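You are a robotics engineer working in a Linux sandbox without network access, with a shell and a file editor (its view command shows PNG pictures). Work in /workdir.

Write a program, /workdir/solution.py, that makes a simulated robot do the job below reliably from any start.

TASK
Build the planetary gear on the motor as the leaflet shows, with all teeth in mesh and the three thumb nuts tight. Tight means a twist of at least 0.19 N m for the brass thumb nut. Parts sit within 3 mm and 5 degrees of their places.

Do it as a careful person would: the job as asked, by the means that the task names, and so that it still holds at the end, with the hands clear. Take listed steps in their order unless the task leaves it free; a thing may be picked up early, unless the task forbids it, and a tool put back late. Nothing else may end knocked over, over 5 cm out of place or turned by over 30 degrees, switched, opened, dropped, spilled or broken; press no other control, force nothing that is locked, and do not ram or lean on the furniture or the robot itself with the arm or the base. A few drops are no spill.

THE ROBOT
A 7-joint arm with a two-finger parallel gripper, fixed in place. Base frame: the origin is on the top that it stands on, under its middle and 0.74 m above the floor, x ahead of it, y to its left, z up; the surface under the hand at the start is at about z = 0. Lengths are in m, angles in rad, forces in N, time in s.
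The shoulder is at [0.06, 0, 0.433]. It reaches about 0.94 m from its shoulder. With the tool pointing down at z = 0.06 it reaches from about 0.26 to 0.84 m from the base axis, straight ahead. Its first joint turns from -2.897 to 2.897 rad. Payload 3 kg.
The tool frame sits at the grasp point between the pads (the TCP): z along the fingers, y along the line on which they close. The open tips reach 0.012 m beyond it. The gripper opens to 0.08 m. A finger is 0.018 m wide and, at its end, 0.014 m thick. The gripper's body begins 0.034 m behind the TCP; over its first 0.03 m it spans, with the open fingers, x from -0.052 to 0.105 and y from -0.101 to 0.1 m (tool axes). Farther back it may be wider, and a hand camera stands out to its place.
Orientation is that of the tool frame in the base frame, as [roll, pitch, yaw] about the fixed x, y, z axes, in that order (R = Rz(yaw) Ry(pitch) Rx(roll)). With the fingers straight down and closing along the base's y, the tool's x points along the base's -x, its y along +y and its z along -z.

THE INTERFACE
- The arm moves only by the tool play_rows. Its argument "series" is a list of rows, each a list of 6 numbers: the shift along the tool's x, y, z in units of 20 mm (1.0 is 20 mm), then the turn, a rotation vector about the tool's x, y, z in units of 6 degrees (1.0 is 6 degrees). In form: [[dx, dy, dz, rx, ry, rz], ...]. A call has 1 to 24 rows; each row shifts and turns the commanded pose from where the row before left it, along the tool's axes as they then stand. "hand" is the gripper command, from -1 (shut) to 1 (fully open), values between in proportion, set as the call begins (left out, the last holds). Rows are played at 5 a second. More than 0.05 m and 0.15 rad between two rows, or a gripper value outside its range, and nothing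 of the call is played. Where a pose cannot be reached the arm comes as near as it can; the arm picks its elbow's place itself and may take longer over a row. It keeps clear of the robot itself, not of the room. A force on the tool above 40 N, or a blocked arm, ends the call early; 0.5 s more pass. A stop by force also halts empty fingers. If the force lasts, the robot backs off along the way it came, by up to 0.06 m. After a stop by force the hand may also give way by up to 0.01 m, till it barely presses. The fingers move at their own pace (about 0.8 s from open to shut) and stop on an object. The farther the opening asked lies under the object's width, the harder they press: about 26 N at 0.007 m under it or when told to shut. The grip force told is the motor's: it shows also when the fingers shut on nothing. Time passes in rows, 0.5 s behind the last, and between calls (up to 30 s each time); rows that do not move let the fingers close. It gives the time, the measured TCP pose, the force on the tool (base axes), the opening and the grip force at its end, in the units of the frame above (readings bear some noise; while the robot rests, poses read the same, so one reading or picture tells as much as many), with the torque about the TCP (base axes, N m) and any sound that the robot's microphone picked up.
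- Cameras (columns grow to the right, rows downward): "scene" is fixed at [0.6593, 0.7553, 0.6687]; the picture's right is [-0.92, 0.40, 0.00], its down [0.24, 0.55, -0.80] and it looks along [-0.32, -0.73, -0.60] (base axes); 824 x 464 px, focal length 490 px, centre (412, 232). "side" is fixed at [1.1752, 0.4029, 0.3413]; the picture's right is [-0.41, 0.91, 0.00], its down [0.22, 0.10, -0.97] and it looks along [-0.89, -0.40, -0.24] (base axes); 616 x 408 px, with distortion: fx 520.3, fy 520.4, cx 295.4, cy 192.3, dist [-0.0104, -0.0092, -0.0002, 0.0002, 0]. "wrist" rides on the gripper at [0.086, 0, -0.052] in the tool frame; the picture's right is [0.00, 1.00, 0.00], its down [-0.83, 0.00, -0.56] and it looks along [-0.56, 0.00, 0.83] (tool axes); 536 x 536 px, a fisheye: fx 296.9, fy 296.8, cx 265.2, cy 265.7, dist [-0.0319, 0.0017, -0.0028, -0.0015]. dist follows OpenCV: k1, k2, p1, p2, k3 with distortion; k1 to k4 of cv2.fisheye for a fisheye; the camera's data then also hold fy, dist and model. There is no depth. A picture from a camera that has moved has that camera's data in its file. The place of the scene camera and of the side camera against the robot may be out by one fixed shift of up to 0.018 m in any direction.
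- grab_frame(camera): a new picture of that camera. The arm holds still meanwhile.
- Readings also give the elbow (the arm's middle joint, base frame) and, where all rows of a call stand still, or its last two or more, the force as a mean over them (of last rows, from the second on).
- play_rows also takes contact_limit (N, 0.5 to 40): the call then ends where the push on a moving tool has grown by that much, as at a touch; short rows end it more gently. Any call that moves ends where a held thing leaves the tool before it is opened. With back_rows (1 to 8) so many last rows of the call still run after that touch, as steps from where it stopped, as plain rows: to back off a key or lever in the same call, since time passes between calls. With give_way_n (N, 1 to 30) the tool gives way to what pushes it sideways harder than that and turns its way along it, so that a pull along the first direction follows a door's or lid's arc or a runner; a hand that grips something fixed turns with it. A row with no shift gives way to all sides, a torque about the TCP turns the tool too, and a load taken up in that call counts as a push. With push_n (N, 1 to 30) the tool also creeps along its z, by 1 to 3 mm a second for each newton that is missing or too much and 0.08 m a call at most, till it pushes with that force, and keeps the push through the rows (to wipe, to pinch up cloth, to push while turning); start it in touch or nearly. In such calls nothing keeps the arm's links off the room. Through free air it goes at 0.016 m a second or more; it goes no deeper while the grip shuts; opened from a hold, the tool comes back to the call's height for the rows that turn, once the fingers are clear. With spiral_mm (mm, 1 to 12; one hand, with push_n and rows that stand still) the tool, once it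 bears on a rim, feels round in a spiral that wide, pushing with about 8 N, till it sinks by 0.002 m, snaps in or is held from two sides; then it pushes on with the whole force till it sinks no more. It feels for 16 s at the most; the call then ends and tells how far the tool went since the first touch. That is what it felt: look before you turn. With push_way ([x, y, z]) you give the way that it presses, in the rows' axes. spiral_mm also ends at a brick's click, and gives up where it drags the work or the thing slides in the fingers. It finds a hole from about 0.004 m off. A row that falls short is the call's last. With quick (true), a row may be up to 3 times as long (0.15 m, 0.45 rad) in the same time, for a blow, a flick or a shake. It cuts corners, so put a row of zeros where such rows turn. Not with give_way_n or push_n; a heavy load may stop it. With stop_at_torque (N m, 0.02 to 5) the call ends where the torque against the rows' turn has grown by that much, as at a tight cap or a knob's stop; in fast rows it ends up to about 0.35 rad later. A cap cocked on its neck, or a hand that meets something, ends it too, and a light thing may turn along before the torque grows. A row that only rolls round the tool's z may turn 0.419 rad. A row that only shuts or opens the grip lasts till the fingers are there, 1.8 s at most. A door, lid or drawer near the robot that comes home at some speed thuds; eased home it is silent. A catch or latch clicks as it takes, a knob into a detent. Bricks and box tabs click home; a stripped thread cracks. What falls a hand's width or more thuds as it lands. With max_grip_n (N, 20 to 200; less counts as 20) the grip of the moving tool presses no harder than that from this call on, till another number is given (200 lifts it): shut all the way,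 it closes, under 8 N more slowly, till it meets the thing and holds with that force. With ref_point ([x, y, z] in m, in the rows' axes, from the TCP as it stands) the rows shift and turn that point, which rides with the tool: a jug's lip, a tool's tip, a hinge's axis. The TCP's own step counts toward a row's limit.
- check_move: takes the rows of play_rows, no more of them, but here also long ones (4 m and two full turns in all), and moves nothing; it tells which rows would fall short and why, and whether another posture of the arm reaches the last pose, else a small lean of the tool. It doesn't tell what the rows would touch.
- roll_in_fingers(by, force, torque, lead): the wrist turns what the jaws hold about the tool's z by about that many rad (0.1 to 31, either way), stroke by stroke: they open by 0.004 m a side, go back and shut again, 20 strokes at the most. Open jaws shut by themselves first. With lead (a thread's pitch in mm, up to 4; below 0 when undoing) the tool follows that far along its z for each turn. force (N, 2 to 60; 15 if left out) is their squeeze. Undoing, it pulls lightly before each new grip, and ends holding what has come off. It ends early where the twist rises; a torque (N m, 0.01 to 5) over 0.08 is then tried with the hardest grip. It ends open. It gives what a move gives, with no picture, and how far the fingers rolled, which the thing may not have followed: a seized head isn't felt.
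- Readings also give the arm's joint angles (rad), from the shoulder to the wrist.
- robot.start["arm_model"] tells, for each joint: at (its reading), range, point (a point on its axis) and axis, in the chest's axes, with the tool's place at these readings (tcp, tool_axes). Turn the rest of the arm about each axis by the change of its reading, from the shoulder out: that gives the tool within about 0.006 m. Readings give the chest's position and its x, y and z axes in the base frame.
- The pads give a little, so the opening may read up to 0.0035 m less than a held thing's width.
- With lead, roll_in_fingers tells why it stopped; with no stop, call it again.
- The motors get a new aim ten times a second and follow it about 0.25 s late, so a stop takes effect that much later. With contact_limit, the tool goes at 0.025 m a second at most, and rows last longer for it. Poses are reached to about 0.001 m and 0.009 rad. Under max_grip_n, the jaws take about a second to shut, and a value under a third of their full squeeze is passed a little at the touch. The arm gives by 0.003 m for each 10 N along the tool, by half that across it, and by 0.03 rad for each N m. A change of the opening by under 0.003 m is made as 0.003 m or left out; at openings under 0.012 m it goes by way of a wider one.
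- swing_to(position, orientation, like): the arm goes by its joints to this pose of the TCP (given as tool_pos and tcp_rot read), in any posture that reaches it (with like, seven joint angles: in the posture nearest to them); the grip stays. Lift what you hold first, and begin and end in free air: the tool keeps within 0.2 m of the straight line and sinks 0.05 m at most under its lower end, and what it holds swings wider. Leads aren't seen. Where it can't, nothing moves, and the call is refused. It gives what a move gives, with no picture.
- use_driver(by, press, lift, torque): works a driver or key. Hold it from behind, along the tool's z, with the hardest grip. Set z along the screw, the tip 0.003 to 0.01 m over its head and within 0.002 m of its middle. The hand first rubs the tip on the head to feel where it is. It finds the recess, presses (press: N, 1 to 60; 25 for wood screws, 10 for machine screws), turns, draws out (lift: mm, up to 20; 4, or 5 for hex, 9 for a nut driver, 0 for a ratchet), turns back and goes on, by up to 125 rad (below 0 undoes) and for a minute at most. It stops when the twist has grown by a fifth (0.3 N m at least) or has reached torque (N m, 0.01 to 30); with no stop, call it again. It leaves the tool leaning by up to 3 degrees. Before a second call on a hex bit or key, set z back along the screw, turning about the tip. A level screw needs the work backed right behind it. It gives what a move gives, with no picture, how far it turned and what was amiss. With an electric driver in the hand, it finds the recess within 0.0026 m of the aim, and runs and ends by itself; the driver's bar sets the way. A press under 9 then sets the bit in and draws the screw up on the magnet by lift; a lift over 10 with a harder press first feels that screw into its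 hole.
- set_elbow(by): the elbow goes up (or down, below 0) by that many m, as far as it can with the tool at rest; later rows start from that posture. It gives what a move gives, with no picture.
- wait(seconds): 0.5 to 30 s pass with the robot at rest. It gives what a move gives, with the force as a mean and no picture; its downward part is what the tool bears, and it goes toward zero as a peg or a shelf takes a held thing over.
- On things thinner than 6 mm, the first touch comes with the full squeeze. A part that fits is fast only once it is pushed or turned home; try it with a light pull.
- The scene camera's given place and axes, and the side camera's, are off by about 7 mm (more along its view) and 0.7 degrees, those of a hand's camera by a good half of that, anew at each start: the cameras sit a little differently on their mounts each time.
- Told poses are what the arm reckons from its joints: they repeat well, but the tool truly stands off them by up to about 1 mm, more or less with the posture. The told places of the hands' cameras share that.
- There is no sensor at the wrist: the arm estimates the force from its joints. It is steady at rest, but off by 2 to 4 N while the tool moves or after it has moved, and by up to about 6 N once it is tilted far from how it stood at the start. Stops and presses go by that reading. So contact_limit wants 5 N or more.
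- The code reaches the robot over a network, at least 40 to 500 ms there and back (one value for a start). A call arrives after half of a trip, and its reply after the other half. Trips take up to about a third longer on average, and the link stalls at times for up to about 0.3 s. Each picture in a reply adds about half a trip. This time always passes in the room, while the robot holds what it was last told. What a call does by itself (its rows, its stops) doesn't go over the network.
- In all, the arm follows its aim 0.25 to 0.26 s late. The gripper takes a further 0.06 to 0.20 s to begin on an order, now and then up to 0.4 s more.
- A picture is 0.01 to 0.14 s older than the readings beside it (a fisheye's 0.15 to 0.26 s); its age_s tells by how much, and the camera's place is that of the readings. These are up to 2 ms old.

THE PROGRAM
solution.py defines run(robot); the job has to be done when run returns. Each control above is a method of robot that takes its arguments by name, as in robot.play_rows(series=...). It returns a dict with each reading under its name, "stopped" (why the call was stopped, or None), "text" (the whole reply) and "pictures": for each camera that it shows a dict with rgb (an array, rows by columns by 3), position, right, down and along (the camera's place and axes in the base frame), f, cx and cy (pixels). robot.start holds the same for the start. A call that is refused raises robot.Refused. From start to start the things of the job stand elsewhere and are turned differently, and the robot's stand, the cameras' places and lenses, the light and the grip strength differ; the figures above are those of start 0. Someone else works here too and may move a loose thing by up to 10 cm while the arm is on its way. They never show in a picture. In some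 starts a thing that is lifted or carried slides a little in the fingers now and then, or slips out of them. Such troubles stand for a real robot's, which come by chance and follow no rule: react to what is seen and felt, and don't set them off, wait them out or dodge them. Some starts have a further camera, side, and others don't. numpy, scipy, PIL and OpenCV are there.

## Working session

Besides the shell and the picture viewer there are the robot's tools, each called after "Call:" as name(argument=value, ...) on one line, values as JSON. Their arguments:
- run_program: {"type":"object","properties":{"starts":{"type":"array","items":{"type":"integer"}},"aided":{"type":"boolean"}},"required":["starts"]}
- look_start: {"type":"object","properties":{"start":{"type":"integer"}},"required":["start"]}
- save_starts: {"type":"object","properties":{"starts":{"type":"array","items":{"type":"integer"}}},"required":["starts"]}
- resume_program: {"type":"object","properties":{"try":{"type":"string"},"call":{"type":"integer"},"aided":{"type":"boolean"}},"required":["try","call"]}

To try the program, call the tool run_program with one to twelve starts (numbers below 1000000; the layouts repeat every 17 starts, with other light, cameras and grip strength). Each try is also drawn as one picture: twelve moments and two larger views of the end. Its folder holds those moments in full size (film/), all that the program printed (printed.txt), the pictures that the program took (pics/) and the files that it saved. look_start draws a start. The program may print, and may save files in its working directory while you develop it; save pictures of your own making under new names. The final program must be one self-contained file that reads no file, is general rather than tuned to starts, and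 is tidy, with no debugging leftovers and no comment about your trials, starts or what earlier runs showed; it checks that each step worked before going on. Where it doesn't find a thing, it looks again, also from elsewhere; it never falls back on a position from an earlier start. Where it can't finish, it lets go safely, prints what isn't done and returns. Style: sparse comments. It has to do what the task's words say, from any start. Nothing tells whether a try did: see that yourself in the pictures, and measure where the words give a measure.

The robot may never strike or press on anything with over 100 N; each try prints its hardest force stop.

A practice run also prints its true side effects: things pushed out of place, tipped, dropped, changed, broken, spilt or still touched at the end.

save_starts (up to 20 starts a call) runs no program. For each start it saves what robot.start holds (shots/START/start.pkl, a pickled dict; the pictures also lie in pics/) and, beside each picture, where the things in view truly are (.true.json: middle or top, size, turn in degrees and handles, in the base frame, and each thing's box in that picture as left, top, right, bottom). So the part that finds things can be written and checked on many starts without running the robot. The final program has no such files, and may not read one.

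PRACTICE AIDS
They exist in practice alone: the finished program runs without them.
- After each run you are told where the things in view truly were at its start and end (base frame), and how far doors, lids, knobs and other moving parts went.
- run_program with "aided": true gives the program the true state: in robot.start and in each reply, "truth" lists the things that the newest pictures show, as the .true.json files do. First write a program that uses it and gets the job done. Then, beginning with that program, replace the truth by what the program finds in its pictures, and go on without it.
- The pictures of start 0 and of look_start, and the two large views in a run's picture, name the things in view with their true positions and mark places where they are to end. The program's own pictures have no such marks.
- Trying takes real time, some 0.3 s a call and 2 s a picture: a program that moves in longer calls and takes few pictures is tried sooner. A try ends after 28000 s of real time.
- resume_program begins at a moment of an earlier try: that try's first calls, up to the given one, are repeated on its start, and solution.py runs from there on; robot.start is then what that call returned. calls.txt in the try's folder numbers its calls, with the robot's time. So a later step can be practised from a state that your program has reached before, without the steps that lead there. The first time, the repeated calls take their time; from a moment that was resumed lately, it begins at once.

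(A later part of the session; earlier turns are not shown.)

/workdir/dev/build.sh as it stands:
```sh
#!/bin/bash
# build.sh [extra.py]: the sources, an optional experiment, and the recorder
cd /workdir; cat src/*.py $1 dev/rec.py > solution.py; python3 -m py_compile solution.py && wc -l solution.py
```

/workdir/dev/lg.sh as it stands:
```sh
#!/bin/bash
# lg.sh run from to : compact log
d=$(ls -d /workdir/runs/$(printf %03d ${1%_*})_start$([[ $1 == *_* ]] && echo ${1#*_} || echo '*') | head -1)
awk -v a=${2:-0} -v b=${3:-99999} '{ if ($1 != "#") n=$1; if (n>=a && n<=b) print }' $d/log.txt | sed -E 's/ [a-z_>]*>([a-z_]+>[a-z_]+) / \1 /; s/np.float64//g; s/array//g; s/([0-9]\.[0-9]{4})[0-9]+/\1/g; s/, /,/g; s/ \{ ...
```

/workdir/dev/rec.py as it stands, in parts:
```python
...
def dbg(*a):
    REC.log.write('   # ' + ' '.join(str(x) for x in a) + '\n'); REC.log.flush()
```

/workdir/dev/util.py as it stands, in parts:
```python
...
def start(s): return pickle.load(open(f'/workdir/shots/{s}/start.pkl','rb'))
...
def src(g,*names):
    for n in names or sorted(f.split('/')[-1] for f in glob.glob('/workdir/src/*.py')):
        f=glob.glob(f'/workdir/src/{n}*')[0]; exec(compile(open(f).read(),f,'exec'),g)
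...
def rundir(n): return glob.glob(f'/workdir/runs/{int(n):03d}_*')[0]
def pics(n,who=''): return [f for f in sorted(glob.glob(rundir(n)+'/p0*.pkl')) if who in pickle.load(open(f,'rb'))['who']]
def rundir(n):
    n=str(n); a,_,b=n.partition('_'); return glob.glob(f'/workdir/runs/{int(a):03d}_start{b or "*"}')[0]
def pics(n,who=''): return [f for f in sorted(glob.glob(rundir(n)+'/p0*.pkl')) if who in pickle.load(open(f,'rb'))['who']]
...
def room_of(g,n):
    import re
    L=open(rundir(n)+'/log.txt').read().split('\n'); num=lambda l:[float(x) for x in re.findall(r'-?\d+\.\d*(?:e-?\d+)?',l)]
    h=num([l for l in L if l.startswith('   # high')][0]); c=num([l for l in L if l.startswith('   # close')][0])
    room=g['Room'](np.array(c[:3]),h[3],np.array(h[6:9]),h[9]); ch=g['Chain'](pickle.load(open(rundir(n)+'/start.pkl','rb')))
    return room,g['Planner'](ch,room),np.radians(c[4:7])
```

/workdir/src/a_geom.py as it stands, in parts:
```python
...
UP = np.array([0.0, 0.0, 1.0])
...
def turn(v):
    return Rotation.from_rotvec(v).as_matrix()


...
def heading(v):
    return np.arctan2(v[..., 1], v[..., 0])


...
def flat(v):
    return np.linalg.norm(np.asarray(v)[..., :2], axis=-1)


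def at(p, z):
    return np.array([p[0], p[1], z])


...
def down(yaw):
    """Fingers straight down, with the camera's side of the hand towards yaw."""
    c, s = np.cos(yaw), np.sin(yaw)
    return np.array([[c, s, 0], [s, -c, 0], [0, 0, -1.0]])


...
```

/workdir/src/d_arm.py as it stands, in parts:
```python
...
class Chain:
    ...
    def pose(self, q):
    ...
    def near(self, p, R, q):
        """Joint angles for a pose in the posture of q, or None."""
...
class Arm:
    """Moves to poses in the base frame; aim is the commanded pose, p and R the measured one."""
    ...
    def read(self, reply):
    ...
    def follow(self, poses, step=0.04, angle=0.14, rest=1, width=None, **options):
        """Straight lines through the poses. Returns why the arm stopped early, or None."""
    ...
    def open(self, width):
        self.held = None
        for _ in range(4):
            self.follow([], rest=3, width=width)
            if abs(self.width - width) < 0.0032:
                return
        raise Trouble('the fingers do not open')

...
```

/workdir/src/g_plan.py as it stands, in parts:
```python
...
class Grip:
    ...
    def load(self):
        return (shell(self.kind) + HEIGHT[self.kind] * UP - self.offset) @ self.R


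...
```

Call:
run_program(starts=[0,35,36,37,38,40,42,47], aided=true)

```text
start 0: the program ran to its end; ended at 152 s after 79 calls; force stops 0; side effects: gear bush1 is still touched; picture: runs/019_start0/film.png
truly, at the start (base frame, m): sun gear middle [0.316, -0.211, 0.009], turned 52.0 degrees; ring gear middle [0.435, 0.219, 0.009], turned 69.0 degrees; retainer middle [0.554, 0.32, 0.005], turned 36.0 degrees; brass bush middle [0.462, -0.101, 0.01], turned 77.0 degrees; planet gear middle [0.504, 0.095, 0.009], turned -175.0 degrees; brass bush middle [0.346, -0.138, 0.01], turned 117.0 degrees; planet gear middle [0.023, -0.267, 0.009], turned 117.0 degrees; brass bush middle [0.235, -0.106, 0.01], turned -149.0 degrees; planet gear middle [0.17, 0.067, 0.009], turned -121.0 degrees; brass thumb nut middle [0.403, -0.137, 0.007], turned -133.0 degrees; brass thumb nut middle [0.197, -0.169, 0.007], turned -7.0 degrees; brass thumb nut middle [0.234, -0.307, 0.007], turned -136.0 degrees; leaflet middle [0.637, -0.213, 0.133], turned -131.0 degrees
truly, at the end (base frame, m): sun gear middle [0.316, -0.211, 0.009], turned 52.0 degrees; ring gear middle [0.435, 0.219, 0.009], turned 69.0 degrees; retainer middle [0.554, 0.32, 0.005], turned 36.0 degrees; brass bush middle [0.428, -0.004, 0.082], turned -88.0 degrees; planet gear middle [0.504, 0.095, 0.009], turned -175.0 degrees; brass bush middle [0.346, -0.138, 0.034], turned 117.0 degrees; planet gear middle [0.023, -0.267, 0.009], turned 117.0 degrees; brass bush middle [0.235, -0.106, 0.01], turned -149.0 degrees; planet gear middle [0.17, 0.067, 0.009], turned -121.0 degrees; brass thumb nut middle [0.403, -0.137, 0.007], turned -133.0 degrees; brass thumb nut middle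 [0.197, -0.169, 0.007], turned -7.0 degrees; brass thumb nut middle [0.234, -0.307, 0.007], turned -136.0 degrees; leaflet middle [0.637, -0.213, 0.133], turned -131.0 degrees
EXC Trouble('there is no free place for the bush')

start 35: the program ran to its end; ended at 1633 s after 555 calls; force stops 0; side effects: none; picture: runs/019_start35/film.png
truly, at the start (base frame, m): sun gear middle [0.748, 0.392, 0.009], turned 7.0 degrees; ring gear middle [0.31, 0.089, 0.009], turned -25.0 degrees; retainer middle [0.249, -0.084, 0.005], turned -167.0 degrees; brass bush middle [0.582, 0.241, 0.01], turned 60.0 degrees; planet gear middle [0.413, 0.634, 0.009], turned 154.0 degrees; brass bush middle [0.185, 0.239, 0.01], turned 71.0 degrees; planet gear middle [0.547, 0.311, 0.009], turned 75.0 degrees; brass bush middle [0.199, 0.364, 0.01], turned -77.0 degrees; planet gear middle [0.499, 0.548, 0.009], turned -56.0 degrees; brass thumb nut middle [0.483, 0.409, 0.007], turned -17.0 degrees; brass thumb nut middle [0.42, 0.527, 0.007], turned -12.0 degrees; brass thumb nut middle [0.446, 0.349, 0.007], turned 133.0 degrees; leaflet middle [0.101, 0.458, 0.133], turned 47.0 degrees
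truly, at the end (base frame, m): sun gear middle [0.371, 0.265, 0.081], turned 43.0 degrees; ring gear middle [0.371, 0.264, 0.081], turned 5.0 degrees; retainer middle [0.368, 0.257, 0.096], turned 165.0 degrees; brass bush middle [0.4, 0.273, 0.081], turned 47.0 degrees; planet gear middle [0.4, 0.272, 0.081], turned 119.0 degrees; brass bush middle [0.35, 0.286, 0.081], turned -152.0 degrees; planet gear middle [0.35, 0.286, 0.081], turned 153.0 degrees; brass bush middle [0.363, 0.236, 0.081], turned -140.0 degrees; planet gear middle [0.363, 0.235, 0.081], turned -30.0 degrees; brass thumb nut middle [0.35, 0.286, 0.108], turned 60.0 degrees; brass thumb nut middle [0.4, 0.273, 0.108], turned -58.0 degrees; brass thumb nut middle [0.363, 0.236, 0.108], turned 121.0 degrees; leaflet middle [0.101, 0.458, 0.133], turned 47.0 degrees

start 36: the program ran to its end; ended at 1499 s after 554 calls; force stops 0; side effects: none; picture: runs/019_start36/film.png
truly, at the start (base frame, m): sun gear middle [0.358, 0.71, 0.009], turned -129.0 degrees; ring gear middle [0.191, 0.268, 0.009], turned 133.0 degrees; retainer middle [0.264, 0.008, 0.005], turned 138.0 degrees; brass bush middle [0.518, 0.292, 0.01], turned 24.0 degrees; planet gear middle [0.518, 0.396, 0.009], turned 139.0 degrees; brass bush middle [0.418, 0.706, 0.01], turned -52.0 degrees; planet gear middle [0.54, 0.504, 0.009], turned -76.0 degrees; brass bush middle [0.359, 0.579, 0.01], turned 11.0 degrees; planet gear middle [0.262, 0.505, 0.009], turned -42.0 degrees; brass thumb nut middle [0.704, 0.319, 0.007], turned 134.0 degrees; brass thumb nut middle [0.444, 0.587, 0.007], turned 127.0 degrees; brass thumb nut middle [0.636, 0.569, 0.007], turned 45.0 degrees; leaflet middle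 [0.109, 0.553, 0.133], turned 48.0 degrees
truly, at the end (base frame, m): sun gear middle [0.371, 0.336, 0.081], turned 45.0 degrees; ring gear middle [0.372, 0.336, 0.081], turned 115.0 degrees; retainer middle [0.379, 0.338, 0.096], turned -75.0 degrees; brass bush middle [0.35, 0.357, 0.081], turned 38.0 degrees; planet gear middle [0.35, 0.357, 0.081], turned -151.0 degrees; brass bush middle [0.4, 0.344, 0.081], turned -22.0 degrees; planet gear middle [0.4, 0.344, 0.081], turned -120.0 degrees; brass bush middle [0.363, 0.307, 0.081], turned -34.0 degrees; planet gear middle [0.364, 0.307, 0.081], turned -88.0 degrees; brass thumb nut middle [0.363, 0.307, 0.108], turned 151.0 degrees; brass thumb nut middle [0.35, 0.357, 0.108], turned -168.0 degrees; brass thumb nut middle [0.4, 0.344, 0.108], turned 49.0 degrees; leaflet middle [0.109, 0.553, 0.133], turned 48.0 degrees

start 37: the program ran to its end; ended at 743 s after 360 calls; force stops 0; side effects: gear spider is still touched; picture: runs/019_start37/film.png
truly, at the start (base frame, m): sun gear middle [0.256, 0.565, 0.009], turned 99.0 degrees; ring gear middle [0.095, 0.267, 0.009], turned 41.0 degrees; retainer middle [0.217, 0.097, 0.005], turned -168.0 degrees; brass bush middle [0.378, 0.701, 0.01], turned -178.0 degrees; planet gear middle [0.259, 0.781, 0.009], turned -148.0 degrees; brass bush middle [0.468, 0.559, 0.01], turned -22.0 degrees; planet gear middle [0.432, 0.72, 0.009], turned -160.0 degrees; brass bush middle [0.318, 0.365, 0.01], turned -115.0 degrees; planet gear middle [0.551, 0.637, 0.009], turned 88.0 degrees; brass thumb nut middle [0.352, 0.653, 0.007], turned 56.0 degrees; brass thumb nut middle [0.553, 0.416, 0.007], turned 160.0 degrees; brass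 thumb nut middle [0.46, 0.493, 0.007], turned -36.0 degrees; leaflet middle [-0.083, 0.561, 0.133], turned 49.0 degrees
truly, at the end (base frame, m): sun gear middle [0.23, 0.406, 0.081], turned 44.0 degrees; ring gear middle [0.231, 0.406, 0.081], turned -166.0 degrees; retainer middle [0.222, 0.101, 0.034], turned -168.0 degrees; brass bush middle [0.259, 0.414, 0.082], turned 3.0 degrees; planet gear middle [0.222, 0.377, 0.081], turned 60.0 degrees; brass bush middle [0.222, 0.377, 0.082], turned 173.0 degrees; planet gear middle [0.209, 0.428, 0.081], turned -32.0 degrees; brass bush middle [0.209, 0.428, 0.082], turned -26.0 degrees; planet gear middle [0.259, 0.414, 0.081], turned 120.0 degrees; brass thumb nut middle [0.352, 0.653, 0.007], turned 56.0 degrees; brass thumb nut middle [0.553, 0.416, 0.007], turned 160.0 degrees; brass thumb nut middle [0.46, 0.493, 0.007], turned -36.0 degrees
EXC Trouble('there is no free place for the retainer')

start 38: the program ran to its end; ended at 774 s after 418 calls; force stops 0; side effects: gear spider is still touched; picture: runs/019_start38/film.png
truly, at the start (base frame, m): sun gear middle [0.787, 0.2, 0.009], turned 129.0 degrees; ring gear middle [0.491, 0.021, 0.009], turned -52.0 degrees; retainer middle [0.228, -0.044, 0.005], turned 11.0 degrees; brass bush middle [0.726, 0.378, 0.01], turned 35.0 degrees; planet gear middle [0.528, 0.27, 0.009], turned -40.0 degrees; brass bush middle [0.405, 0.322, 0.01], turned -130.0 degrees; planet gear middle [0.706, 0.495, 0.009], turned -18.0 degrees; brass bush middle [0.487, 0.313, 0.01], turned -156.0 degrees; planet gear middle [0.572, 0.346, 0.009], turned -93.0 degrees; brass thumb nut middle [0.34, 0.096, 0.007], turned -41.0 degrees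; brass thumb nut middle [0.558, 0.101, 0.007], turned 41.0 degrees; brass thumb nut middle [0.319, 0.259, 0.007], turned -101.0 degrees
truly, at the end (base frame, m): sun gear middle [0.442, 0.194, 0.081], turned 50.0 degrees; ring gear middle [0.443, 0.194, 0.081], turned -17.0 degrees; retainer middle [0.228, -0.043, 0.035], turned 11.0 degrees; brass bush middle [0.471, 0.202, 0.082], turned -83.0 degrees; planet gear middle [0.435, 0.166, 0.081], turned -3.0 degrees; brass bush middle [0.435, 0.166, 0.082], turned -1.0 degrees; planet gear middle [0.47, 0.202, 0.081], turned -6.0 degrees; brass bush middle [0.421, 0.216, 0.082], turned 105.0 degrees; planet gear middle [0.422, 0.215, 0.081], turned -7.0 degrees; brass thumb nut middle [0.34, 0.096, 0.007], turned -41.0 degrees; brass thumb nut middle [0.558, 0.101, 0.007], turned 41.0 degrees; brass thumb nut middle [0.319, 0.259, 0.007], turned -101.0 degrees
EXC Trouble('there is no free place for the retainer')

start 40: the program ran to its end; ended at 1287 s after 546 calls; force stops 0; side effects: gear nut0 is still touched; picture: runs/019_start40/film.png
truly, at the start (base frame, m): sun gear middle [0.468, 0.353, 0.009], turned 66.0 degrees; ring gear middle [0.243, 0.139, 0.009], turned 41.0 degrees; retainer middle [0.286, -0.057, 0.005], turned -36.0 degrees; brass bush middle [0.48, 0.585, 0.01], turned 93.0 degrees; planet gear middle [0.758, 0.349, 0.009], turned 41.0 degrees; brass bush middle [0.419, 0.095, 0.01], turned 2.0 degrees; planet gear middle [0.485, 0.209, 0.009], turned -96.0 degrees; brass bush middle [0.369, 0.436, 0.01], turned -161.0 degrees; planet gear middle [0.552, 0.299, 0.009], turned -170.0 degrees; brass thumb nut middle [0.177, 0.213, 0.007], turned -56.0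 degrees; brass thumb nut middle [0.465, 0.444, 0.007], turned 130.0 degrees; brass thumb nut middle [0.556, 0.507, 0.007], turned -179.0 degrees; leaflet middle [0.177, 0.452, 0.133], turned 52.0 degrees
truly, at the end (base frame, m): sun gear middle [0.371, 0.265, 0.081], turned 45.0 degrees; ring gear middle [0.372, 0.264, 0.081], turned -5.0 degrees; retainer middle [0.38, 0.267, 0.096], turned -75.0 degrees; brass bush middle [0.4, 0.273, 0.082], turned 63.0 degrees; planet gear middle [0.4, 0.273, 0.081], turned 29.0 degrees; brass bush middle [0.363, 0.236, 0.081], turned 108.0 degrees; planet gear middle [0.35, 0.286, 0.081], turned -118.0 degrees; planet gear middle [0.364, 0.236, 0.081], turned -149.0 degrees; brass thumb nut middle [0.177, 0.212, 0.16], turned -57.0 degrees; brass thumb nut middle [0.35, 0.286, 0.108], turned -101.0 degrees; brass thumb nut middle [0.363, 0.236, 0.108], turned 179.0 degrees; leaflet middle [0.177, 0.452, 0.133], turned 52.0 degrees
EXC Trouble('there is no free place for the nut')

start 42: the program ran to its end; ended at 559 s after 266 calls; force stops 0; side effects: none; picture: runs/019_start42/film.png
truly, at the start (base frame, m): sun gear middle [0.353, 0.282, 0.009], turned 151.0 degrees; ring gear middle [0.31, 0.564, 0.009], turned -159.0 degrees; retainer middle [0.581, 0.54, 0.005], turned 40.0 degrees; brass bush middle [0.489, 0.339, 0.01], turned 134.0 degrees; planet gear middle [0.189, 0.132, 0.009], turned 17.0 degrees; brass bush middle [0.343, 0.344, 0.01], turned 34.0 degrees; planet gear middle [0.042, 0.471, 0.009], turned 157.0 degrees; brass bush middle [0.193, 0.483, 0.01], turned -92.0 degrees; planet gear middle [0.252, 0.303, 0.009], turned -62.0 degrees; brass thumb nut middle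 [0.567, 0.373, 0.007], turned 44.0 degrees; brass thumb nut middle [0.391, 0.199, 0.007], turned 54.0 degrees; brass thumb nut middle [0.506, 0.382, 0.007], turned 120.0 degrees
truly, at the end (base frame, m): sun gear middle [0.406, 0.442, 0.081], turned -135.0 degrees; ring gear middle [0.31, 0.564, 0.009], turned -159.0 degrees; retainer middle [0.581, 0.54, 0.005], turned 40.0 degrees; brass bush middle [0.414, 0.471, 0.082], turned 106.0 degrees; planet gear middle [0.189, 0.132, 0.009], turned 17.0 degrees; planet gear middle [0.414, 0.471, 0.081], turned 150.0 degrees; brass bush middle [0.377, 0.435, 0.082], turned 28.0 degrees; planet gear middle [0.428, 0.421, 0.081], turned 180.0 degrees; brass thumb nut middle [0.567, 0.373, 0.007], turned 44.0 degrees; brass thumb nut middle [0.391, 0.199, 0.007], turned 54.0 degrees; brass thumb nut middle [0.506, 0.382, 0.007], turned 120.0 degrees; sticky notes middle [0.269, -0.198, 0.005], turned -142.0 degrees
EXC Trouble('no planet can be taken')

start 47: the program ran to its end; ended at 720 s after 373 calls; force stops 0; side effects: none; picture: runs/019_start47/film.png
truly, at the start (base frame, m): sun gear middle [0.407, 0.613, 0.009], turned 19.0 degrees; ring gear middle [0.191, 0.314, 0.009], turned -145.0 degrees; retainer middle [-0.068, 0.428, 0.005], turned -103.0 degrees; brass bush middle [0.322, 0.59, 0.01], turned -28.0 degrees; planet gear middle [0.04, 0.37, 0.009], turned -106.0 degrees; brass bush middle [0.255, 0.483, 0.01], turned 134.0 degrees; planet gear middle [0.106, 0.636, 0.009], turned -44.0 degrees; brass bush middle [0.225, 0.553, 0.01], turned 171.0 degrees; planet gear middle [0.274, 0.528, 0.009], turned -100.0 degrees; brass thumb nut middle [0.25, 0.684, 0.007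], turned 105.0 degrees; brass thumb nut middle [0.252, 0.758, 0.007], turned -11.0 degrees; brass thumb nut middle [0.472, 0.496, 0.007], turned 127.0 degrees; leaflet middle [-0.083, 0.726, 0.133], turned 48.0 degrees
truly, at the end (base frame, m): sun gear middle [0.088, 0.477, 0.081], turned 50.0 degrees; ring gear middle [0.087, 0.477, 0.091], turned -5.0 degrees; retainer middle [-0.068, 0.428, 0.005], turned -103.0 degrees; brass bush middle [0.118, 0.485, 0.082], turned -90.0 degrees; planet gear middle [0.067, 0.498, 0.081], turned -3.0 degrees; brass bush middle [0.081, 0.449, 0.082], turned -20.0 degrees; planet gear middle [0.081, 0.449, 0.081], turned 88.0 degrees; brass bush middle [0.067, 0.498, 0.082], turned -40.0 degrees; planet gear middle [0.118, 0.485, 0.081], turned -161.0 degrees; brass thumb nut middle [0.25, 0.684, 0.007], turned 105.0 degrees; brass thumb nut middle [0.252, 0.758, 0.007], turned -11.0 degrees; brass thumb nut middle [0.472, 0.496, 0.007], turned 127.0 degrees; leaflet middle [-0.083, 0.726, 0.133], turned 48.0 degrees
EXC Trouble('the ring is not in its place')
```

```bash
cd /workdir && for s in 0 37 38 40; do echo "== $s"; grep -v "#   " runs/019_start$s/log.txt | tail -7 | sed -E 's/ T\[[^]]*\]//; s/ r\[[^]]*\]//; s/ F\[[^]]*\]//; s/ [a-z_>]*>([a-z_]+>[a-z_]+) / \1 /' | cut -c1-250 | tail -5; done; echo; W=220 dev/lg.sh 19_42 235 247 | grep -v "#   "
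```

```text
== 0
77 t149.5 play_ close_on>shut n3 {'max_grip_n': 42, 'hand': -1.0} p[346.7, -138.4, 19.8] w0.0112 g25.5  
78 PIC mount>fetch>take>close_on>look
   # gripped [ 0.3465 -0.138   0.019   2.0944  0.      0.    ] 0.8 0.0112
79 t151.5 play_ fetch>take n4 {} p[345.9, -138.3, 44.9] w0.0112 g25.9  
   # EXC Traceback (most recent call last):
== 37
358 t740.5 play_ close_on>shut n3 {'max_grip_n': 42, 'hand': -1.0} p[247.5, 134.6, 15.2] w0.0211 g33.9  
359 PIC mount>fetch>take>close_on>look
   # gripped [ 0.2137  0.1042  0.01    0.7341 -0.      0.    ] 0.8390804597701149 0.0211
360 t743.1 play_ fetch>take n5 {} p[251.7, 138.2, 44.8] w0.0211 g34.0  
   # EXC Traceback (most recent call last):
== 38
416 t771.9 play_ close_on>shut n3 {'max_grip_n': 42, 'hand': -1.0} p[272.8, -67.2, 14.8] w0.021 g31.7  
417 PIC mount>fetch>take>close_on>look
   # gripped [ 0.229  -0.0517  0.01    5.9385 -0.     -0.    ] 0.7849462365591398 0.021
418 t773.9 play_ fetch>take n4 {} p[272.9, -66.6, 44.4] w0.021 g31.9  
   # EXC Traceback (most recent call last):
== 40
543 swing_to travel>swing REFUSED it found no way there; nothing moved
544 swing_to travel>swing REFUSED it found no way there; nothing moved
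545 swing_to travel>swing REFUSED it found no way there; nothing moved
546 swing_to travel>swing REFUSED it found no way there; nothing moved
   # EXC Traceback (most recent call last):

235 PIC mount>fetch>inspect>views>view>look
   # inspect planet [0.1892 0.1316] [ 0.1893  0.1317  0.018   0.2982 -0.     -0.    ] 1.0
   # grip (0.6,0,-4) False 0.0 [ 0.8242  0.6661  0.      2.7497  0.4552  0.3419 -0.2125]
236 t492.4 play_ take>open n3 {'hand': 0.1400} p[243.7,146.7,62.7] r[3.14,-0.002,-2.871] F[0.86,0.09,-0.45] w0.0459 g0.1  
237 t495.3 play_ view>travel n5 p[229.2,172.1,63.0] r[-3.14,0.0,-2.346] F[2.1,-0.4,0.6] w0.0459 g0.1  
238 PIC mount>fetch>inspect>views>view>look
   # inspect planet [0.1893 0.1317] [ 0.1893  0.1318  0.018   0.2987  0.     -0.    ] 0.9962
   # grip (-0.3,-2.2,0) False 0.0 [ 0.317   0.8299  0.0366  2.5232 -2.4433 -0.098  -0.3963]
239 t498.9 play_ take>open n3 {'hand': 0.1400} p[229.1,172.2,62.7] r[-3.14,-0.001,-2.348] F[1.98,-0.89,-0.53] w0.0459 g0.0  
240 t501.0 play_ view>travel n2 p[229.1,172.2,62.7] r[-3.14,-0.001,-2.348] F[2.0,-0.9,-0.5] w0.0459 g0.0  
241 PIC mount>fetch>inspect>views>view>look
   # inspect planet [0.1893 0.1318] [ 0.1893  0.1318  0.018   0.2993  0.     -0.    ] 1.0
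   # grip (0.75,0,-4) False 0.0 [ 0.7515  0.6942  0.      2.6639  0.2544  0.5386 -0.0795]
242 t504.7 play_ take>open n3 {'hand': 0.1400} p[229.1,172.2,62.7] r[-3.14,-0.001,-2.348] F[1.99,-0.89,-0.51] w0.0459 g0.1  
243 t507.1 play_ view>travel n2 p[229.1,172.2,62.7] r[-3.14,-0.001,-2.348] F[2.0,-0.9,-0.6] w0.0459 g0.1  
244 PIC mount>fetch>inspect>views>view>look
   # inspect planet [0.1893 0.1318] [ 0.1893  0.1318  0.018   0.2991 -0.     -0.    ] 1.0
   # grip (-0.4,2.2,0) False 0.0 [ 0.2517  0.9102  0.3207  2.3939  2.8123 -0.2408  0.7965]
245 t510.9 play_ take>open n3 {'hand': 0.1400} p[229.1,172.2,62.7] r[-3.14,-0.001,-2.348] F[2.0,-0.89,-0.55] w0.0459 g0.1  
246 t513.1 play_ view>travel n2 p[229.1,172.2,62.7] r[-3.14,-0.001,-2.348] F[2.01,-0.91,-0.53] w0.0459 g0.1  
247 PIC mount>fetch>inspect>views>view>look
   # inspect planet [0.1893 0.1318] [ 0.1893  0.1318  0.018   0.2994  0.     -0.    ] 1.0
   # grip (-0.4,-2.2,0) False 0.0 [ 0.3951  0.8837 -0.0245  2.4376 -2.4971 -0.2488 -0.3199]
```

```bash
cd /workdir && W=170 dev/lg.sh 19_47 345 380 | grep -v "#   " | sed -E 's/ r\[[^]]*\]//'; grep -h "# twist [-0-9]\|# nut" runs/019_start{35,36,40}/log.txt | cut -c1-110 | head -24
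```

```text
345 t665.7 play_ view>travel n1 p[219.2,369.9,227.6] F[-0.74,0.51,0.3] w0.0 g16.6  
346 PIC mount>look_round>views>view>look
   # new ring [0.2324 0.3645] 27
347 t669.7 swing travel>swing n0 p[250.7,403.1,169.8] F[-0.3,-0.9,-0.2] w0.0 g17.2  
348 t671.3 play_ view>travel n4 p[250.6,403.4,117.4] F[-2.01,0.0,-1.17] w0.0 g16.8  
349 PIC mount>fetch>inspect>views>view>look
   # inspect ring [0.2324 0.3645] [ 0.2328  0.3632  0.018   0.1186 -0.      0.    ] 0.9327
   # grip (0,0,-3) True 0.0 [ 1.005   0.7322  0.      2.5019  0.0004 -0.0926 -0.1611]
350 t674.3 play_ take>open n3 {'hand': -0.3525} p[250.6,403.4,117.4] F[-2.19,0.0,-0.9] w0.0259 g0.1  
351 t676.4 play_ take>travel n6 p[278.1,343.4,45.1] F[-1.3,-0.6,0.2] w0.0259 g0.1  
352 PIC mount>fetch>take>look
   # before [0.2331 0.3634 0.018  0.1176 0.     0.    ] 0.7881
353 t680.0 play_ fetch>take n10 {'contact_limit': 8} p[278.0,343.4,16.3] F[-1.5,-0.8,0.4] w0.0259 g0.1  
354 t681.6 play_ close_on>shut n3 {'max_grip_n': 42,'hand': -1.0} p[278.1,343.3,16.3] F[-1.47,-0.77,0.52] w0.0134 g21.7  
355 PIC mount>fetch>take>close_on>look
   # gripped [0.2329 0.363  0.018  5.8765 0.     0.    ] 0.8073 0.0134
356 t683.8 play_ fetch>take n4 p[278.0,343.6,45.2] F[-1.3,-0.8,0.3] w0.0134 g21.9  
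357 t686.2 play_ bring>travel n6 p[278.4,343.0,170.5] F[-2.0,0.1,0.2] w0.0134 g21.9  
358 t691.8 play_ bring>travel n24 p[56.4,325.0,171.3] F[-0.9,1.6,-1.5] w0.0134 g21.9  
359 t693.4 play_ bring>travel n4 p[26.5,309.4,170.4] F[0.4,-0.4,0.2] w0.0134 g22.4  
360 t696.1 swing travel>swing n0 p[26.7,309.8,169.7] F[1.1,-1.9,-0.7] w0.0134 g22.3  
361 t697.5 play_ bring>travel n3 p[27.0,309.1,140.1] F[-1.8,-0.77,-1.99] w0.0134 g22.0  
362 PIC mount>bring>check_hold>look
   # in hand [-0.046   0.0486  0.0001 -0.631  -0.     -0.    ] 0.9082
363 t700.7 play_ mount>bring n9 p[40.8,464.9,139.7] F[-0.4,-0.9,-0.4] w0.0134 g22.0  
364 t703.3 play_ mount>line_up n9 {'contact_limit': 8} p[41.1,464.6,114.8] F[0.3,-0.2,0.3] w0.0134 g22.3  
365 t704.5 play_ mount>line_up n2 {'contact_limit': 8} p[40.5,465.4,111.7] F[-0.1,-0.7,0.0] w0.0134 g22.1  
366 t705.5 play_ mount>line_up n1 {'contact_limit': 8} p[40.8,464.4,109.7] F[-0.2,-0.9,0.6] w0.0134 g22.6  
367 t706.5 play_ mount>line_up n1 {'contact_limit': 8} p[40.8,464.6,108.4] F[-0.2,-1.4,0.1] w0.0134 g21.5  
368 t707.6 play_ mount>line_up n1 {'contact_limit': 8} p[40.8,464.6,108.4] F[-0.1,-1.4,0.1] w0.0134 g22.5  
   # lined up [-0.2199  0.1088 -0.1001] [-0.0011  0.0007 -0.0013]
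369 t712.8 play_ insert>sink n22 {'contact_limit': 8} p[40.1,465.2,97.1] F[-0.4,-1.8,4.2] w0.0142 g22.3  
   # sink 81.3 False
370 t715.4 play_ insert>sink n9 {'contact_limit': 8} p[40.6,465.1,89.3] F[-2.1,-2.8,5.9] w0.0151 g21.7  
   # sink 73.5 False
371 t717.9 play_ mount>open n3 {'hand': -0.4225} p[40.8,464.8,89.8] F[-0.7,-1.31,-0.12] w0.0228 g0.0  
372 t719.7 play_ mount>judge n5 p[40.4,464.5,144.8] F[0.4,-0.7,1.4] w0.0228 g0.1  
373 PIC mount>judge>look
   # placed ring [-1.7096 -0.4872] 0.3003
   # EXC Traceback (most recent call last):
   # nut (array([ 0.3501,  0.2858,  0.1184, -0.    , -0.    , -0.    ]), np.float64(0.8623188405797102))
   # nut (array([ 0.35  ,  0.2857,  0.1156, -0.    , -0.    , -0.    ]), np.float64(0.8478260869565217))
   # nut (array([ 0.3501,  0.2858,  0.1151, -0.    , -0.    , -0.    ]), np.float64(0.8188405797101449))
   # twist -0.04 -0.1 -0.18
   # twist -0.08 -0.18 -0.16
   # twist -0.04 -0.09 -0.08
   # twist -0.11 -0.2 -0.18
   # nut (array([ 0.3636,  0.2355,  0.1185, -0.    , -0.    ,  0.    ]), np.float64(0.9057971014492754))
   # nut (array([ 0.3636,  0.2355,  0.116 , -0.    , -0.    ,  0.    ]), np.float64(0.8840579710144928))
   # nut (array([ 0.3636,  0.2355,  0.1154, -0.    , -0.    ,  0.    ]), np.float64(0.8985507246376812))
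   # nut (array([ 0.3636,  0.2355,  0.1152, -0.    , -0.    ,  0.    ]), np.float64(0.927536231884058))
   # twist 0.17 0.11 0.01
   # twist 0.1 -0.02 -0.04
   # twist 0.06 -0.03 -0.05
   # twist -0.03 -0.04 -0.1
   # nut (array([ 0.4005,  0.2722,  0.1184, -0.    , -0.    ,  0.    ]), np.float64(0.8985507246376812))
   # nut (array([ 0.4005,  0.2722,  0.1156,  0.    , -0.    ,  0.    ]), np.float64(0.8768115942028986))
   # nut (array([ 0.4003,  0.272 ,  0.1158, -0.    , -0.    , -0.    ]), np.float64(0.2608695652173913))
   # nut (array([ 0.4005,  0.2723,  0.115 , -0.    , -0.    ,  0.    ]), np.float64(0.9492753623188406))
   # twist 0.23 0.04 -0.04
   # twist 0.18 0.08 -0.02
   # twist 0.19 0.11 0.02
   # twist 0.07 0.04 -0.12
   # nut (array([ 0.3496,  0.3573,  0.1178, -0.    , -0.    , -0.    ]), np.float64(0.8913043478260869))
```

```bash
cd /workdir/dev && python3 - <<'E'
from util import *
src(globals(),'a','b_c','b_e','c','d','e','f','g')
for r in ('19_0','19_37','19_38','19_40','19_42'):
    d=pickle.load(open(pics(r)[-1],'rb'))['arm']; q=np.array(d['joint angles']); room,pl,_=room_of(globals(),r)
    p=np.array(d['tool_pos']); R=Rotation.from_euler('xyz',d['tcp_rot']).as_matrix()
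    print(r,p,q,[l.strip()[:110] for l in open(rundir(r)+'/log.txt') if '# grip ' in l][-1])
    print('   fk err',(pl.chain.pose(q)[0]-p)*1000,[ (z,pl.chain.near(at(p,z),R,q)) for z in (p[2],.1,.17)])
for r in ('19_35','19_36','19_40'):
    out=[]
    for f in pics(r):
        d=pickle.load(open(f,'rb'))
        if 'screw' in d['who'] or 'judge' in d['who']:
            p=np.array(d['arm']['tool_pos'])
            for t in d['truth']['things'] if isinstance(d['truth'],dict) else d['truth']:
                if 'nut' in t['name'] and flat(np.array(t['centre'])-p)<.005: out.append(f"{d['who'][6:11]}:{t['centre'][2]*1000:.1f}/{t['yaw']:.0f}")
    print(r,*out)
E
cd ..; grep -h " roll_ " runs/019_start35/log.txt | sed -E 's/ r\[[^]]*\]//; s/ [a-z_>]+ n0//; s/ F\[.*g0\.[0-9]//' | cut -c1-220; for s in 35 36 40; do grep "tighten>shut" runs/019_start$s/log.txt | head -1 | grep -o "g[0-9.]* "; done;  grep -h "# twist [-0-9]" runs/019_start{36,40}/log.txt | tr -d '\n#a-z'; W=150 dev/lg.sh 19_40 500 516 | sed -E 's/ r\[[^]]*\]//'
```

```text
19_0 [ 0.3467 -0.1384  0.0198] [-0.539  0.719  0.14   2.728  0.297 -0.309  0.328] # grip (0, 0, 3) True 0.0 [-0.4492  0.7151  0.      2.7396  0.0004 -0.3131  0.5977]
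   fk err [-0.0633  0.1405  0.4522] [(np.float64(0.0198), array([-0.5391,  0.7217,  0.14  ,  2.7274,  0.2967, -0.3132,  0.3292])), (0.1, array([-0.4691,  0.3786,  0.14  ,  2.8585,  0.5008, -0.1027,  0.2083])), (0.17, array([-0.5984,  0.0401,  0.14  ,  2.9606, -0.0244,  0.1436,  0.6113]))]
19_37 [0.2475 0.1346 0.0152] [ 0.71   0.735 -0.106  2.873 -0.187 -0.323 -3.075] # grip (-0.15, 0, 1) False 0.0 [ 0.6488  0.7272  0.      2.871   0.0418 -0.3072 -3.265 ]
   fk err [-0.1783 -0.128   0.1125] [(np.float64(0.0152), array([ 0.71  ,  0.7352, -0.106 ,  2.8722, -0.1873, -0.3223, -3.0749])), (0.1, None), (0.17, None)]
19_38 [ 0.2728 -0.0672  0.0148] [-0.243  0.745 -0.108  2.883 -0.229 -0.342 -2.923] # grip (-0.15, 0, -1) False 0.0 [-0.3124  0.7385  0.      2.8909 -0.01   -0.338  -3.1105]
   fk err [ 0.3566  0.3663 -0.0458] [(np.float64(0.0148), array([-0.2445,  0.7448, -0.108 ,  2.8835, -0.2282, -0.3417, -2.9243])), (0.1, None), (0.17, None)]
19_40 [0.1786 0.213  0.0183] [ 0.346  0.909  0.175  2.389 -2.443 -0.197 -3.115] # grip (0.4, -2.2, 5) False 0.003 [ 0.3481  0.9015  0.1267  2.4395 -2.1967 -0.1926 -3.3977]
   fk err [-0.2492  0.6564  0.0708] [(np.float64(0.0183), array([ 0.3454,  0.9083,  0.1743,  2.3899, -2.444 , -0.1958, -3.1141])), (0.1, array([ 0.4351,  0.6302,  0.1374,  2.5194, -2.4854, -0.3413, -2.9802])), (0.17, array([ 0.5103,  0.3946,  0.109 ,  2.5824, -2.5715, -0.4966, -2.8123]))]
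19_42 [0.2291 0.1722 0.0627] [ 1.344  0.564 -0.216  2.684  2.264  0.147 -1.902] # grip (-0.15, 2.2, 0) False 0.003 [0.8847 0.7217 0.0463 2.6264 2.4817 0.1396 1.5347]
   fk err [ 0.2255 -0.5669 -0.1198] [(np.float64(0.0627), array([ 1.3447,  0.5632, -0.215 ,  2.6841,  2.2606,  0.1468, -1.8976])), (0.1, array([ 1.3285,  0.3988, -0.1773,  2.7848,  2.0485,  0.0756, -1.6786])), (0.17, None)]
19_35 screw:111.0/-157 screw:109.0/-45 screw:108.0/61 judge:108.0/59 screw:111.0/-105 screw:109.0/0 screw:108.0/125 screw:108.0/123 judge:108.0/121 screw:111.0/76 screw:109.0/-179 screw:108.0/-52 screw:108.0/-56 judge:108.0/-58
19_36 screw:111.0/-45 screw:109.0/61 judge:108.0/-168 screw:111.0/-74 screw:109.0/31 screw:108.0/154 judge:108.0/151 screw:111.0/-179 screw:109.0/-74 screw:108.0/50 screw:108.0/50 screw:108.0/50 screw:108.0/50 screw:108.0/50 screw:108.0/49 judge:108.0/49
19_40 screw:111.0/-45 screw:109.0/128 judge:108.0/-101 screw:111.0/-45 screw:109.0/61 screw:108.0/-178 judge:108.0/179
374 t770.6 roll_ {'by': 17.0, 'force': 20, 'torque': 0.3, 'lead': 1.0} p[350.3, 285.8, 120.9]  {'fingers rolled': 17.0, 'strokes': 7}
380 t843.5 roll_ {'by': 17.0, 'force': 42, 'torque': 0.3, 'lead': 1.0} p[349.8, 285.5, 118.2]  {'fingers rolled': 17.0, 'strokes': 7}
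386 t911.1 roll_ {'by': 8.281889523621615, 'force': 42, 'torque': 0.3, 'lead': 1.0} p[350.5, 285.9, 116.0]  {'fingers rolled': 7.714, 'strokes': 8}
442 t1069.8 roll_ {'by': 17.0, 'force': 20, 'torque': 0.3, 'lead': 1.0} p[363.7, 235.9, 119.8]  {'fingers rolled': 17.0, 'strokes': 7}
448 t1141.8 roll_ {'by': 17.0, 'force': 42, 'torque': 0.3, 'lead': 1.0} p[363.7, 235.7, 116.9]  {'fingers rolled': 17.0, 'strokes': 7}
454 t1178.2 roll_ {'by': 8.282857841798796, 'force': 42, 'torque': 0.3, 'lead': 1.0} p[363.2, 235.2, 116.4] the twist at the wrist rose to the torque asked for {'fingers rolled': 4.189, 'strokes': 4}
458 t1204.5 roll_ {'by': 5.7695837189269765, 'force': 42, 'torque': 0.3, 'lead': 1.0} p[363.3, 236.4, 116.2]  {'fingers rolled': 5.777, 'strokes': 3}
514 t1363.3 roll_ {'by': 17.0, 'force': 20, 'torque': 0.3, 'lead': 1.0} p[400.1, 272.4, 120.3]  {'fingers rolled': 17.0, 'strokes': 7}
520 t1435.3 roll_ {'by': 17.0, 'force': 42, 'torque': 0.3, 'lead': 1.0} p[400.4, 272.2, 118.9]  {'fingers rolled': 17.0, 'strokes': 7}
526 t1502.7 roll_ {'by': 17.0, 'force': 42, 'torque': 0.3, 'lead': 1.0} p[400.8, 272.0, 118.0]  {'fingers rolled': 12.566, 'strokes': 8}
529 t1582.7 roll_ {'by': 12.683630513407113, 'force': 42, 'torque': 0.3, 'lead': 1.0} p[399.7, 272.1, 116.3]  {'fingers rolled': 11.013, 'strokes': 8}
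g27.7 
g32.7 
g37.9 
     0.02 0.01 0.05     0.17 0.13 0.15     0.17 0.18 0.13     0.12 0.07 0.04     0.31 0.21 0.05     0.3 0.27 0.11     0.19 0.2 0.04     0.31 0.17 0.11     -0.28 -0.28 -0.25     -0.11 -0.09 -0.08     -0.2 -0.21 -0.19     -0.15 -0.18 -0.18     0.05 -0.09 -0.16     0.22 0.05 0.07     0.12 -0.03 -0.02     -0.03 -0.19 -0.12500 t1079.6 play_ view>travel n2 p[234.6,214.3,62.5] F[2.8,-1.3,0.0] w0.0371 g0.0  
501 PIC mount>fetch>inspect>views>view>look
   # inspect nut [0.1774 0.2131] [ 0.1774  0.2131  0.014  -0.      0.      0.    ] 0.7898
   # grip (0.3,2.2,5) False 0.003 [ 0.4517  0.8619  0.3787  2.3832  2.8123 -0.1073 -1.8201]
502 t1083.7 play_ take>open n3 {'hand': -0.0749} p[234.6,214.3,62.5] F[2.79,-1.35,0.01] w0.0371 g0.1  
503 t1086.8 play_ view>travel n2 p[234.6,214.3,62.5] F[2.78,-1.37,0.02] w0.0371 g0.1  
504 PIC mount>fetch>inspect>views>view>look
   # inspect nut [0.1774 0.2131] [ 0.1774  0.2131  0.014  -0.      0.      0.    ] 0.7681
   # grip (0.3,-2.2,5) False 0.003 [ 0.2804  0.8664  0.2139  2.496  -2.2147 -0.0367 -3.3708]
505 t1091.0 play_ take>open n3 {'hand': -0.0749} p[234.6,214.3,62.5] F[2.77,-1.39,0.02] w0.0371 g0.1  
506 t1094.2 play_ view>travel n2 p[234.6,214.3,62.5] F[2.7,-1.4,0.1] w0.0371 g0.1  
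507 PIC mount>fetch>inspect>views>view>look
   # inspect nut [0.1774 0.2131] [0.1774 0.2131 0.014  0.     0.     0.    ] 0.7681
   # grip (0.4,2.2,5) False 0.003 [ 0.2768  0.9438  0.4762  2.3385  2.7505 -0.1967 -1.8638]
508 t1098.3 play_ take>open n3 {'hand': -0.0749} p[234.6,214.3,62.5] F[2.78,-1.39,0.06] w0.0371 g0.1  
509 t1101.5 play_ view>travel n2 p[234.6,214.3,62.5] F[2.8,-1.4,0.1] w0.0371 g0.1  
510 PIC mount>fetch>inspect>views>view>look
   # inspect nut [0.1774 0.2131] [ 0.1774  0.2131  0.014  -0.      0.      0.    ] 0.7463
   # grip (0.4,-2.2,5) False 0.003 [ 0.3481  0.9015  0.1267  2.4395 -2.1967 -0.1926 -3.3977]
511 t1105.7 play_ take>open n3 {'hand': -0.0749} p[234.6,214.3,62.5] F[2.79,-1.36,0.07] w0.0371 g0.0  
512 t1107.7 play_ take>travel n6 p[274.9,263.5,170.4] F[0.8,1.8,-0.5] w0.0371 g0.0  
513 t1113.6 swing travel>swing n0 p[179.2,212.9,170.0] F[-1.2,-0.2,1.8] w0.0371 g0.2  
514 t1115.5 play_ take>travel n7 p[178.7,212.8,45.2] F[-0.19,0.48,-1.51] w0.0371 g0.1  
515 PIC mount>fetch>take>look
   # before [ 0.1772  0.2134  0.014  -0.      0.      0.    ] 0.6811
516 t1118.4 play_ fetch>take n10 {'contact_limit': 8} p[178.6,213.0,18.4] F[0.0,1.4,0.7] w0.0371 g0.0  
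```

```bash
cd /workdir && cat dev/e2.py; W=160 dev/lg.sh 19_35 549 556; grep "# close" runs/019_start35/log.txt | cut -c1-120; python3 - <<'E'
import pickle
d=pickle.load(open('/workdir/runs/019_start35/p0555.pkl','rb')); print([t for t in d['truth'] if 'nut' in t['name']][0] if isinstance(d['truth'],list) else d['truth'].keys())
E
```

```text
def run(robot):
    arm = Arm(robot)
    cam = Cam(robot.start['pictures']['side'])
    p = np.array([0.72, 0.2, 0.26]); a = heading(cam.p - p)
    arm.go(at(arm.p, 0.4))
    p = np.array([0.62, 0.12, 0.2]); R = down(a + np.pi)
    arm.swing(p, R, arm.chain.joints(p, R))
    arm.go(at(p, 0.02), width=0.0)
    for z in (0.014, 0.013, 0.012, 0.011, 0.010, 0.009, 0.008, 0.007, 0.006):
        arm.go(at(p, z), rest=2)
    arm.go(at(p, 0.02), width=0.03, rest=3)
    for z in (0.014, 0.012, 0.011, 0.010, 0.009, 0.008, 0.007, 0.006):
        arm.go(at(p, z), rest=2)
    arm.go(at(p, 0.1))
549 t1622.6 play_ tighten>shut n3 {'max_grip_n': 42,'hand': -1.0} p[400.0,272.2,116.8] r[-3.136,0.0,-2.388] F[-0.45,-1.09,0.95] w0.0238 g28.1  
550 t1626.1 play_ screw>tighten n13 p[400.0,272.6,116.7] r[-3.136,0.003,2.899] F[-0.9,-0.6,0.9] w0.0237 g27.7  
551 t1627.5 play_ screw>tighten n3 p[400.0,272.6,116.7] r[-3.136,0.003,2.897] F[-1.02,-0.36,0.83] w0.0237 g27.9  
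552 t1629.1 play_ tighten>open n3 {'hand': -0.0749} p[400.0,272.6,116.7] r[-3.136,0.003,2.897] F[-1.31,-0.31,0.62] w0.0367 g0.1  
   # twist 0.07 0.04 -0.12
553 t1630.5 play_ mount>judge n3 p[400.2,272.3,145.6] r[-3.136,0.003,2.897] F[-1.2,0.6,-0.1] w0.0367 g0.1  
554 PIC mount>judge>look
   # placed nut [0.4862 0.1174] 0.9927
555 t1632.7 play_  n4 p[400.7,272.8,250.4] r[-3.138,0.004,2.895] F[-1.5,-1.2,-0.2] w0.0367 g0.1  
   # close 7 [0.3713 0.2642 0.    ] 45.00990874107827 [134.9952 254.9952  14.9952] [-0.0036  0.004   0.0009 -0.0101 -0.0Traceback (most recent call last):
  File "<stdin>", line 2, in <module>
FileNotFoundError: [Errno 2] No such file or directory: '/workdir/runs/019_start35/p0555.pkl'
```

```bash
cd /workdir && cat > dev/e3.py <<'E'


def run(robot):
    st = _pk.load(open('/workdir/runs/019_start35/start.pkl', 'rb')) if False else None
    arm = Arm.__new__(Arm); arm.robot = robot; arm.held = arm.top = None; arm.mount = np.zeros(6)
    arm.read(robot.wait(seconds=0.5)); arm.aim = arm.p, arm.R
    p = np.array([0.4002, 0.2723, 0.1165]); R = down(heading(arm.R[:, 0]) + 0.5)
    def yaw(tag):
        t = robot.grab_frame(camera='wrist')['truth']
        dbg('YAW', tag, [(x['yaw'], x['centre'][2]) for x in t if 'nut' in x['name'] and flat(np.array(x['centre']) - p) < .005])
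    def stroke(a, b, speed, grip=200, push=0.0, **o):
        arm.follow([(p, turn(a * UP) @ R)], angle=0.14, step=0.005)
        arm.follow([], rest=3, width=0.0, max_grip_n=grip)
        if push:
            n = int(abs(b - a) / speed)
            arm.follow([(p + push * (turn(t * UP) @ R)[:, 1], turn(t * UP) @ R) for t in np.linspace(a, b, n + 1)], rest=0)
        else:
            arm.follow([(p, turn(b * UP) @ R)], angle=speed, rest=0, **o)
        dbg('end', arm.torque[2], arm.force, arm.width)
        arm.open(0.037)
    yaw('start')
    for shut in (False, True):
        arm.follow([(p, turn(0.6 * UP) @ R)], angle=0.14, step=0.005)
        if shut: arm.shut()
        T = []
        for a in np.arange(0.55, -0.6, -0.05):
            arm.follow([(p, turn(a * UP) @ R)], rest=0); T.append((arm.torque[2], arm.width * 1000))
        dbg('profile', *np.array(T).T.round(2))
        arm.open(0.037)
    yaw('profile')
    stroke(-0.5, 0.5, 0.08); yaw('undone')
    stroke(0.7, -0.7, 0.08, 20); yaw('20 slow')
    stroke(0.7, -0.7, 0.08, 20); yaw('20 slow')
    stroke(0.7, -0.7, 0.08, 24); yaw('24 slow')
    stroke(0.7, -0.7, 0.08); yaw('full slow')
    stroke(0.7, -0.7, 0.08); yaw('full slow')
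    stroke(0.7, -0.7, 0.2); yaw('full 0.2')
    stroke(0.8, -0.8, 0.41); yaw('full 0.41')
    stroke(0.8, -0.8, 0.41); yaw('full 0.41')
    stroke(0.8, -0.8, 0.44, quick=True); yaw('quick')
    stroke(0.7, -0.7, 0.1, push=0.003); yaw('push 3')
    stroke(-0.5, 0.5, 0.08); yaw('undone')
    stroke(0.8, -0.8, 0.41, 20); yaw('20 fast')
    stroke(0.8, -0.8, 0.41, 20); yaw('20 fast')
    for force, torque in ((15, 0.19), (42, 0.19), (42, 0.25), (42, 0.5)):
        stroke(-0.5, 0.5, 0.08); yaw('undone')
        arm.follow([(p, R)])
        r = robot.roll_in_fingers(by=3, force=force, torque=torque); arm.read(r); arm.aim = arm.p, arm.R
        dbg(r['stopped'], r['fingers rolled']); yaw(f'roll {force} {torque}')
E
dev/build.sh dev/e3.py
```

```text
1455 solution.py
```

Call:
resume_program(try="019_start35", call=554, aided=true)

```text
start 35: the program ran to its end; ended at 1934 s after 156 calls; force stops 0; side effects: none; picture: runs/020_start35/film.png
truly, at the start (base frame, m): sun gear middle [0.748, 0.392, 0.009], turned 7.0 degrees; ring gear middle [0.31, 0.089, 0.009], turned -25.0 degrees; retainer middle [0.249, -0.084, 0.005], turned -167.0 degrees; brass bush middle [0.582, 0.241, 0.01], turned 60.0 degrees; planet gear middle [0.413, 0.634, 0.009], turned 154.0 degrees; brass bush middle [0.185, 0.239, 0.01], turned 71.0 degrees; planet gear middle [0.547, 0.311, 0.009], turned 75.0 degrees; brass bush middle [0.199, 0.364, 0.01], turned -77.0 degrees; planet gear middle [0.499, 0.548, 0.009], turned -56.0 degrees; brass thumb nut middle [0.483, 0.409, 0.007], turned -17.0 degrees; brass thumb nut middle [0.42, 0.527, 0.007], turned -12.0 degrees; brass thumb nut middle [0.446, 0.349, 0.007], turned 133.0 degrees; leaflet middle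 [0.101, 0.458, 0.133], turned 47.0 degrees
truly, at the end (base frame, m): sun gear middle [0.371, 0.265, 0.081], turned 43.0 degrees; ring gear middle [0.371, 0.264, 0.081], turned 5.0 degrees; retainer middle [0.368, 0.257, 0.096], turned 165.0 degrees; brass bush middle [0.4, 0.273, 0.081], turned 48.0 degrees; planet gear middle [0.4, 0.272, 0.081], turned 119.0 degrees; brass bush middle [0.35, 0.286, 0.081], turned -152.0 degrees; planet gear middle [0.35, 0.286, 0.081], turned 153.0 degrees; brass bush middle [0.363, 0.236, 0.081], turned -140.0 degrees; planet gear middle [0.363, 0.235, 0.081], turned -30.0 degrees; brass thumb nut middle [0.35, 0.286, 0.108], turned 60.0 degrees; brass thumb nut middle [0.4, 0.273, 0.108], turned -60.0 degrees; brass thumb nut middle [0.363, 0.236, 0.108], turned 121.0 degrees; leaflet middle [0.101, 0.458, 0.133], turned 47.0 degrees
```

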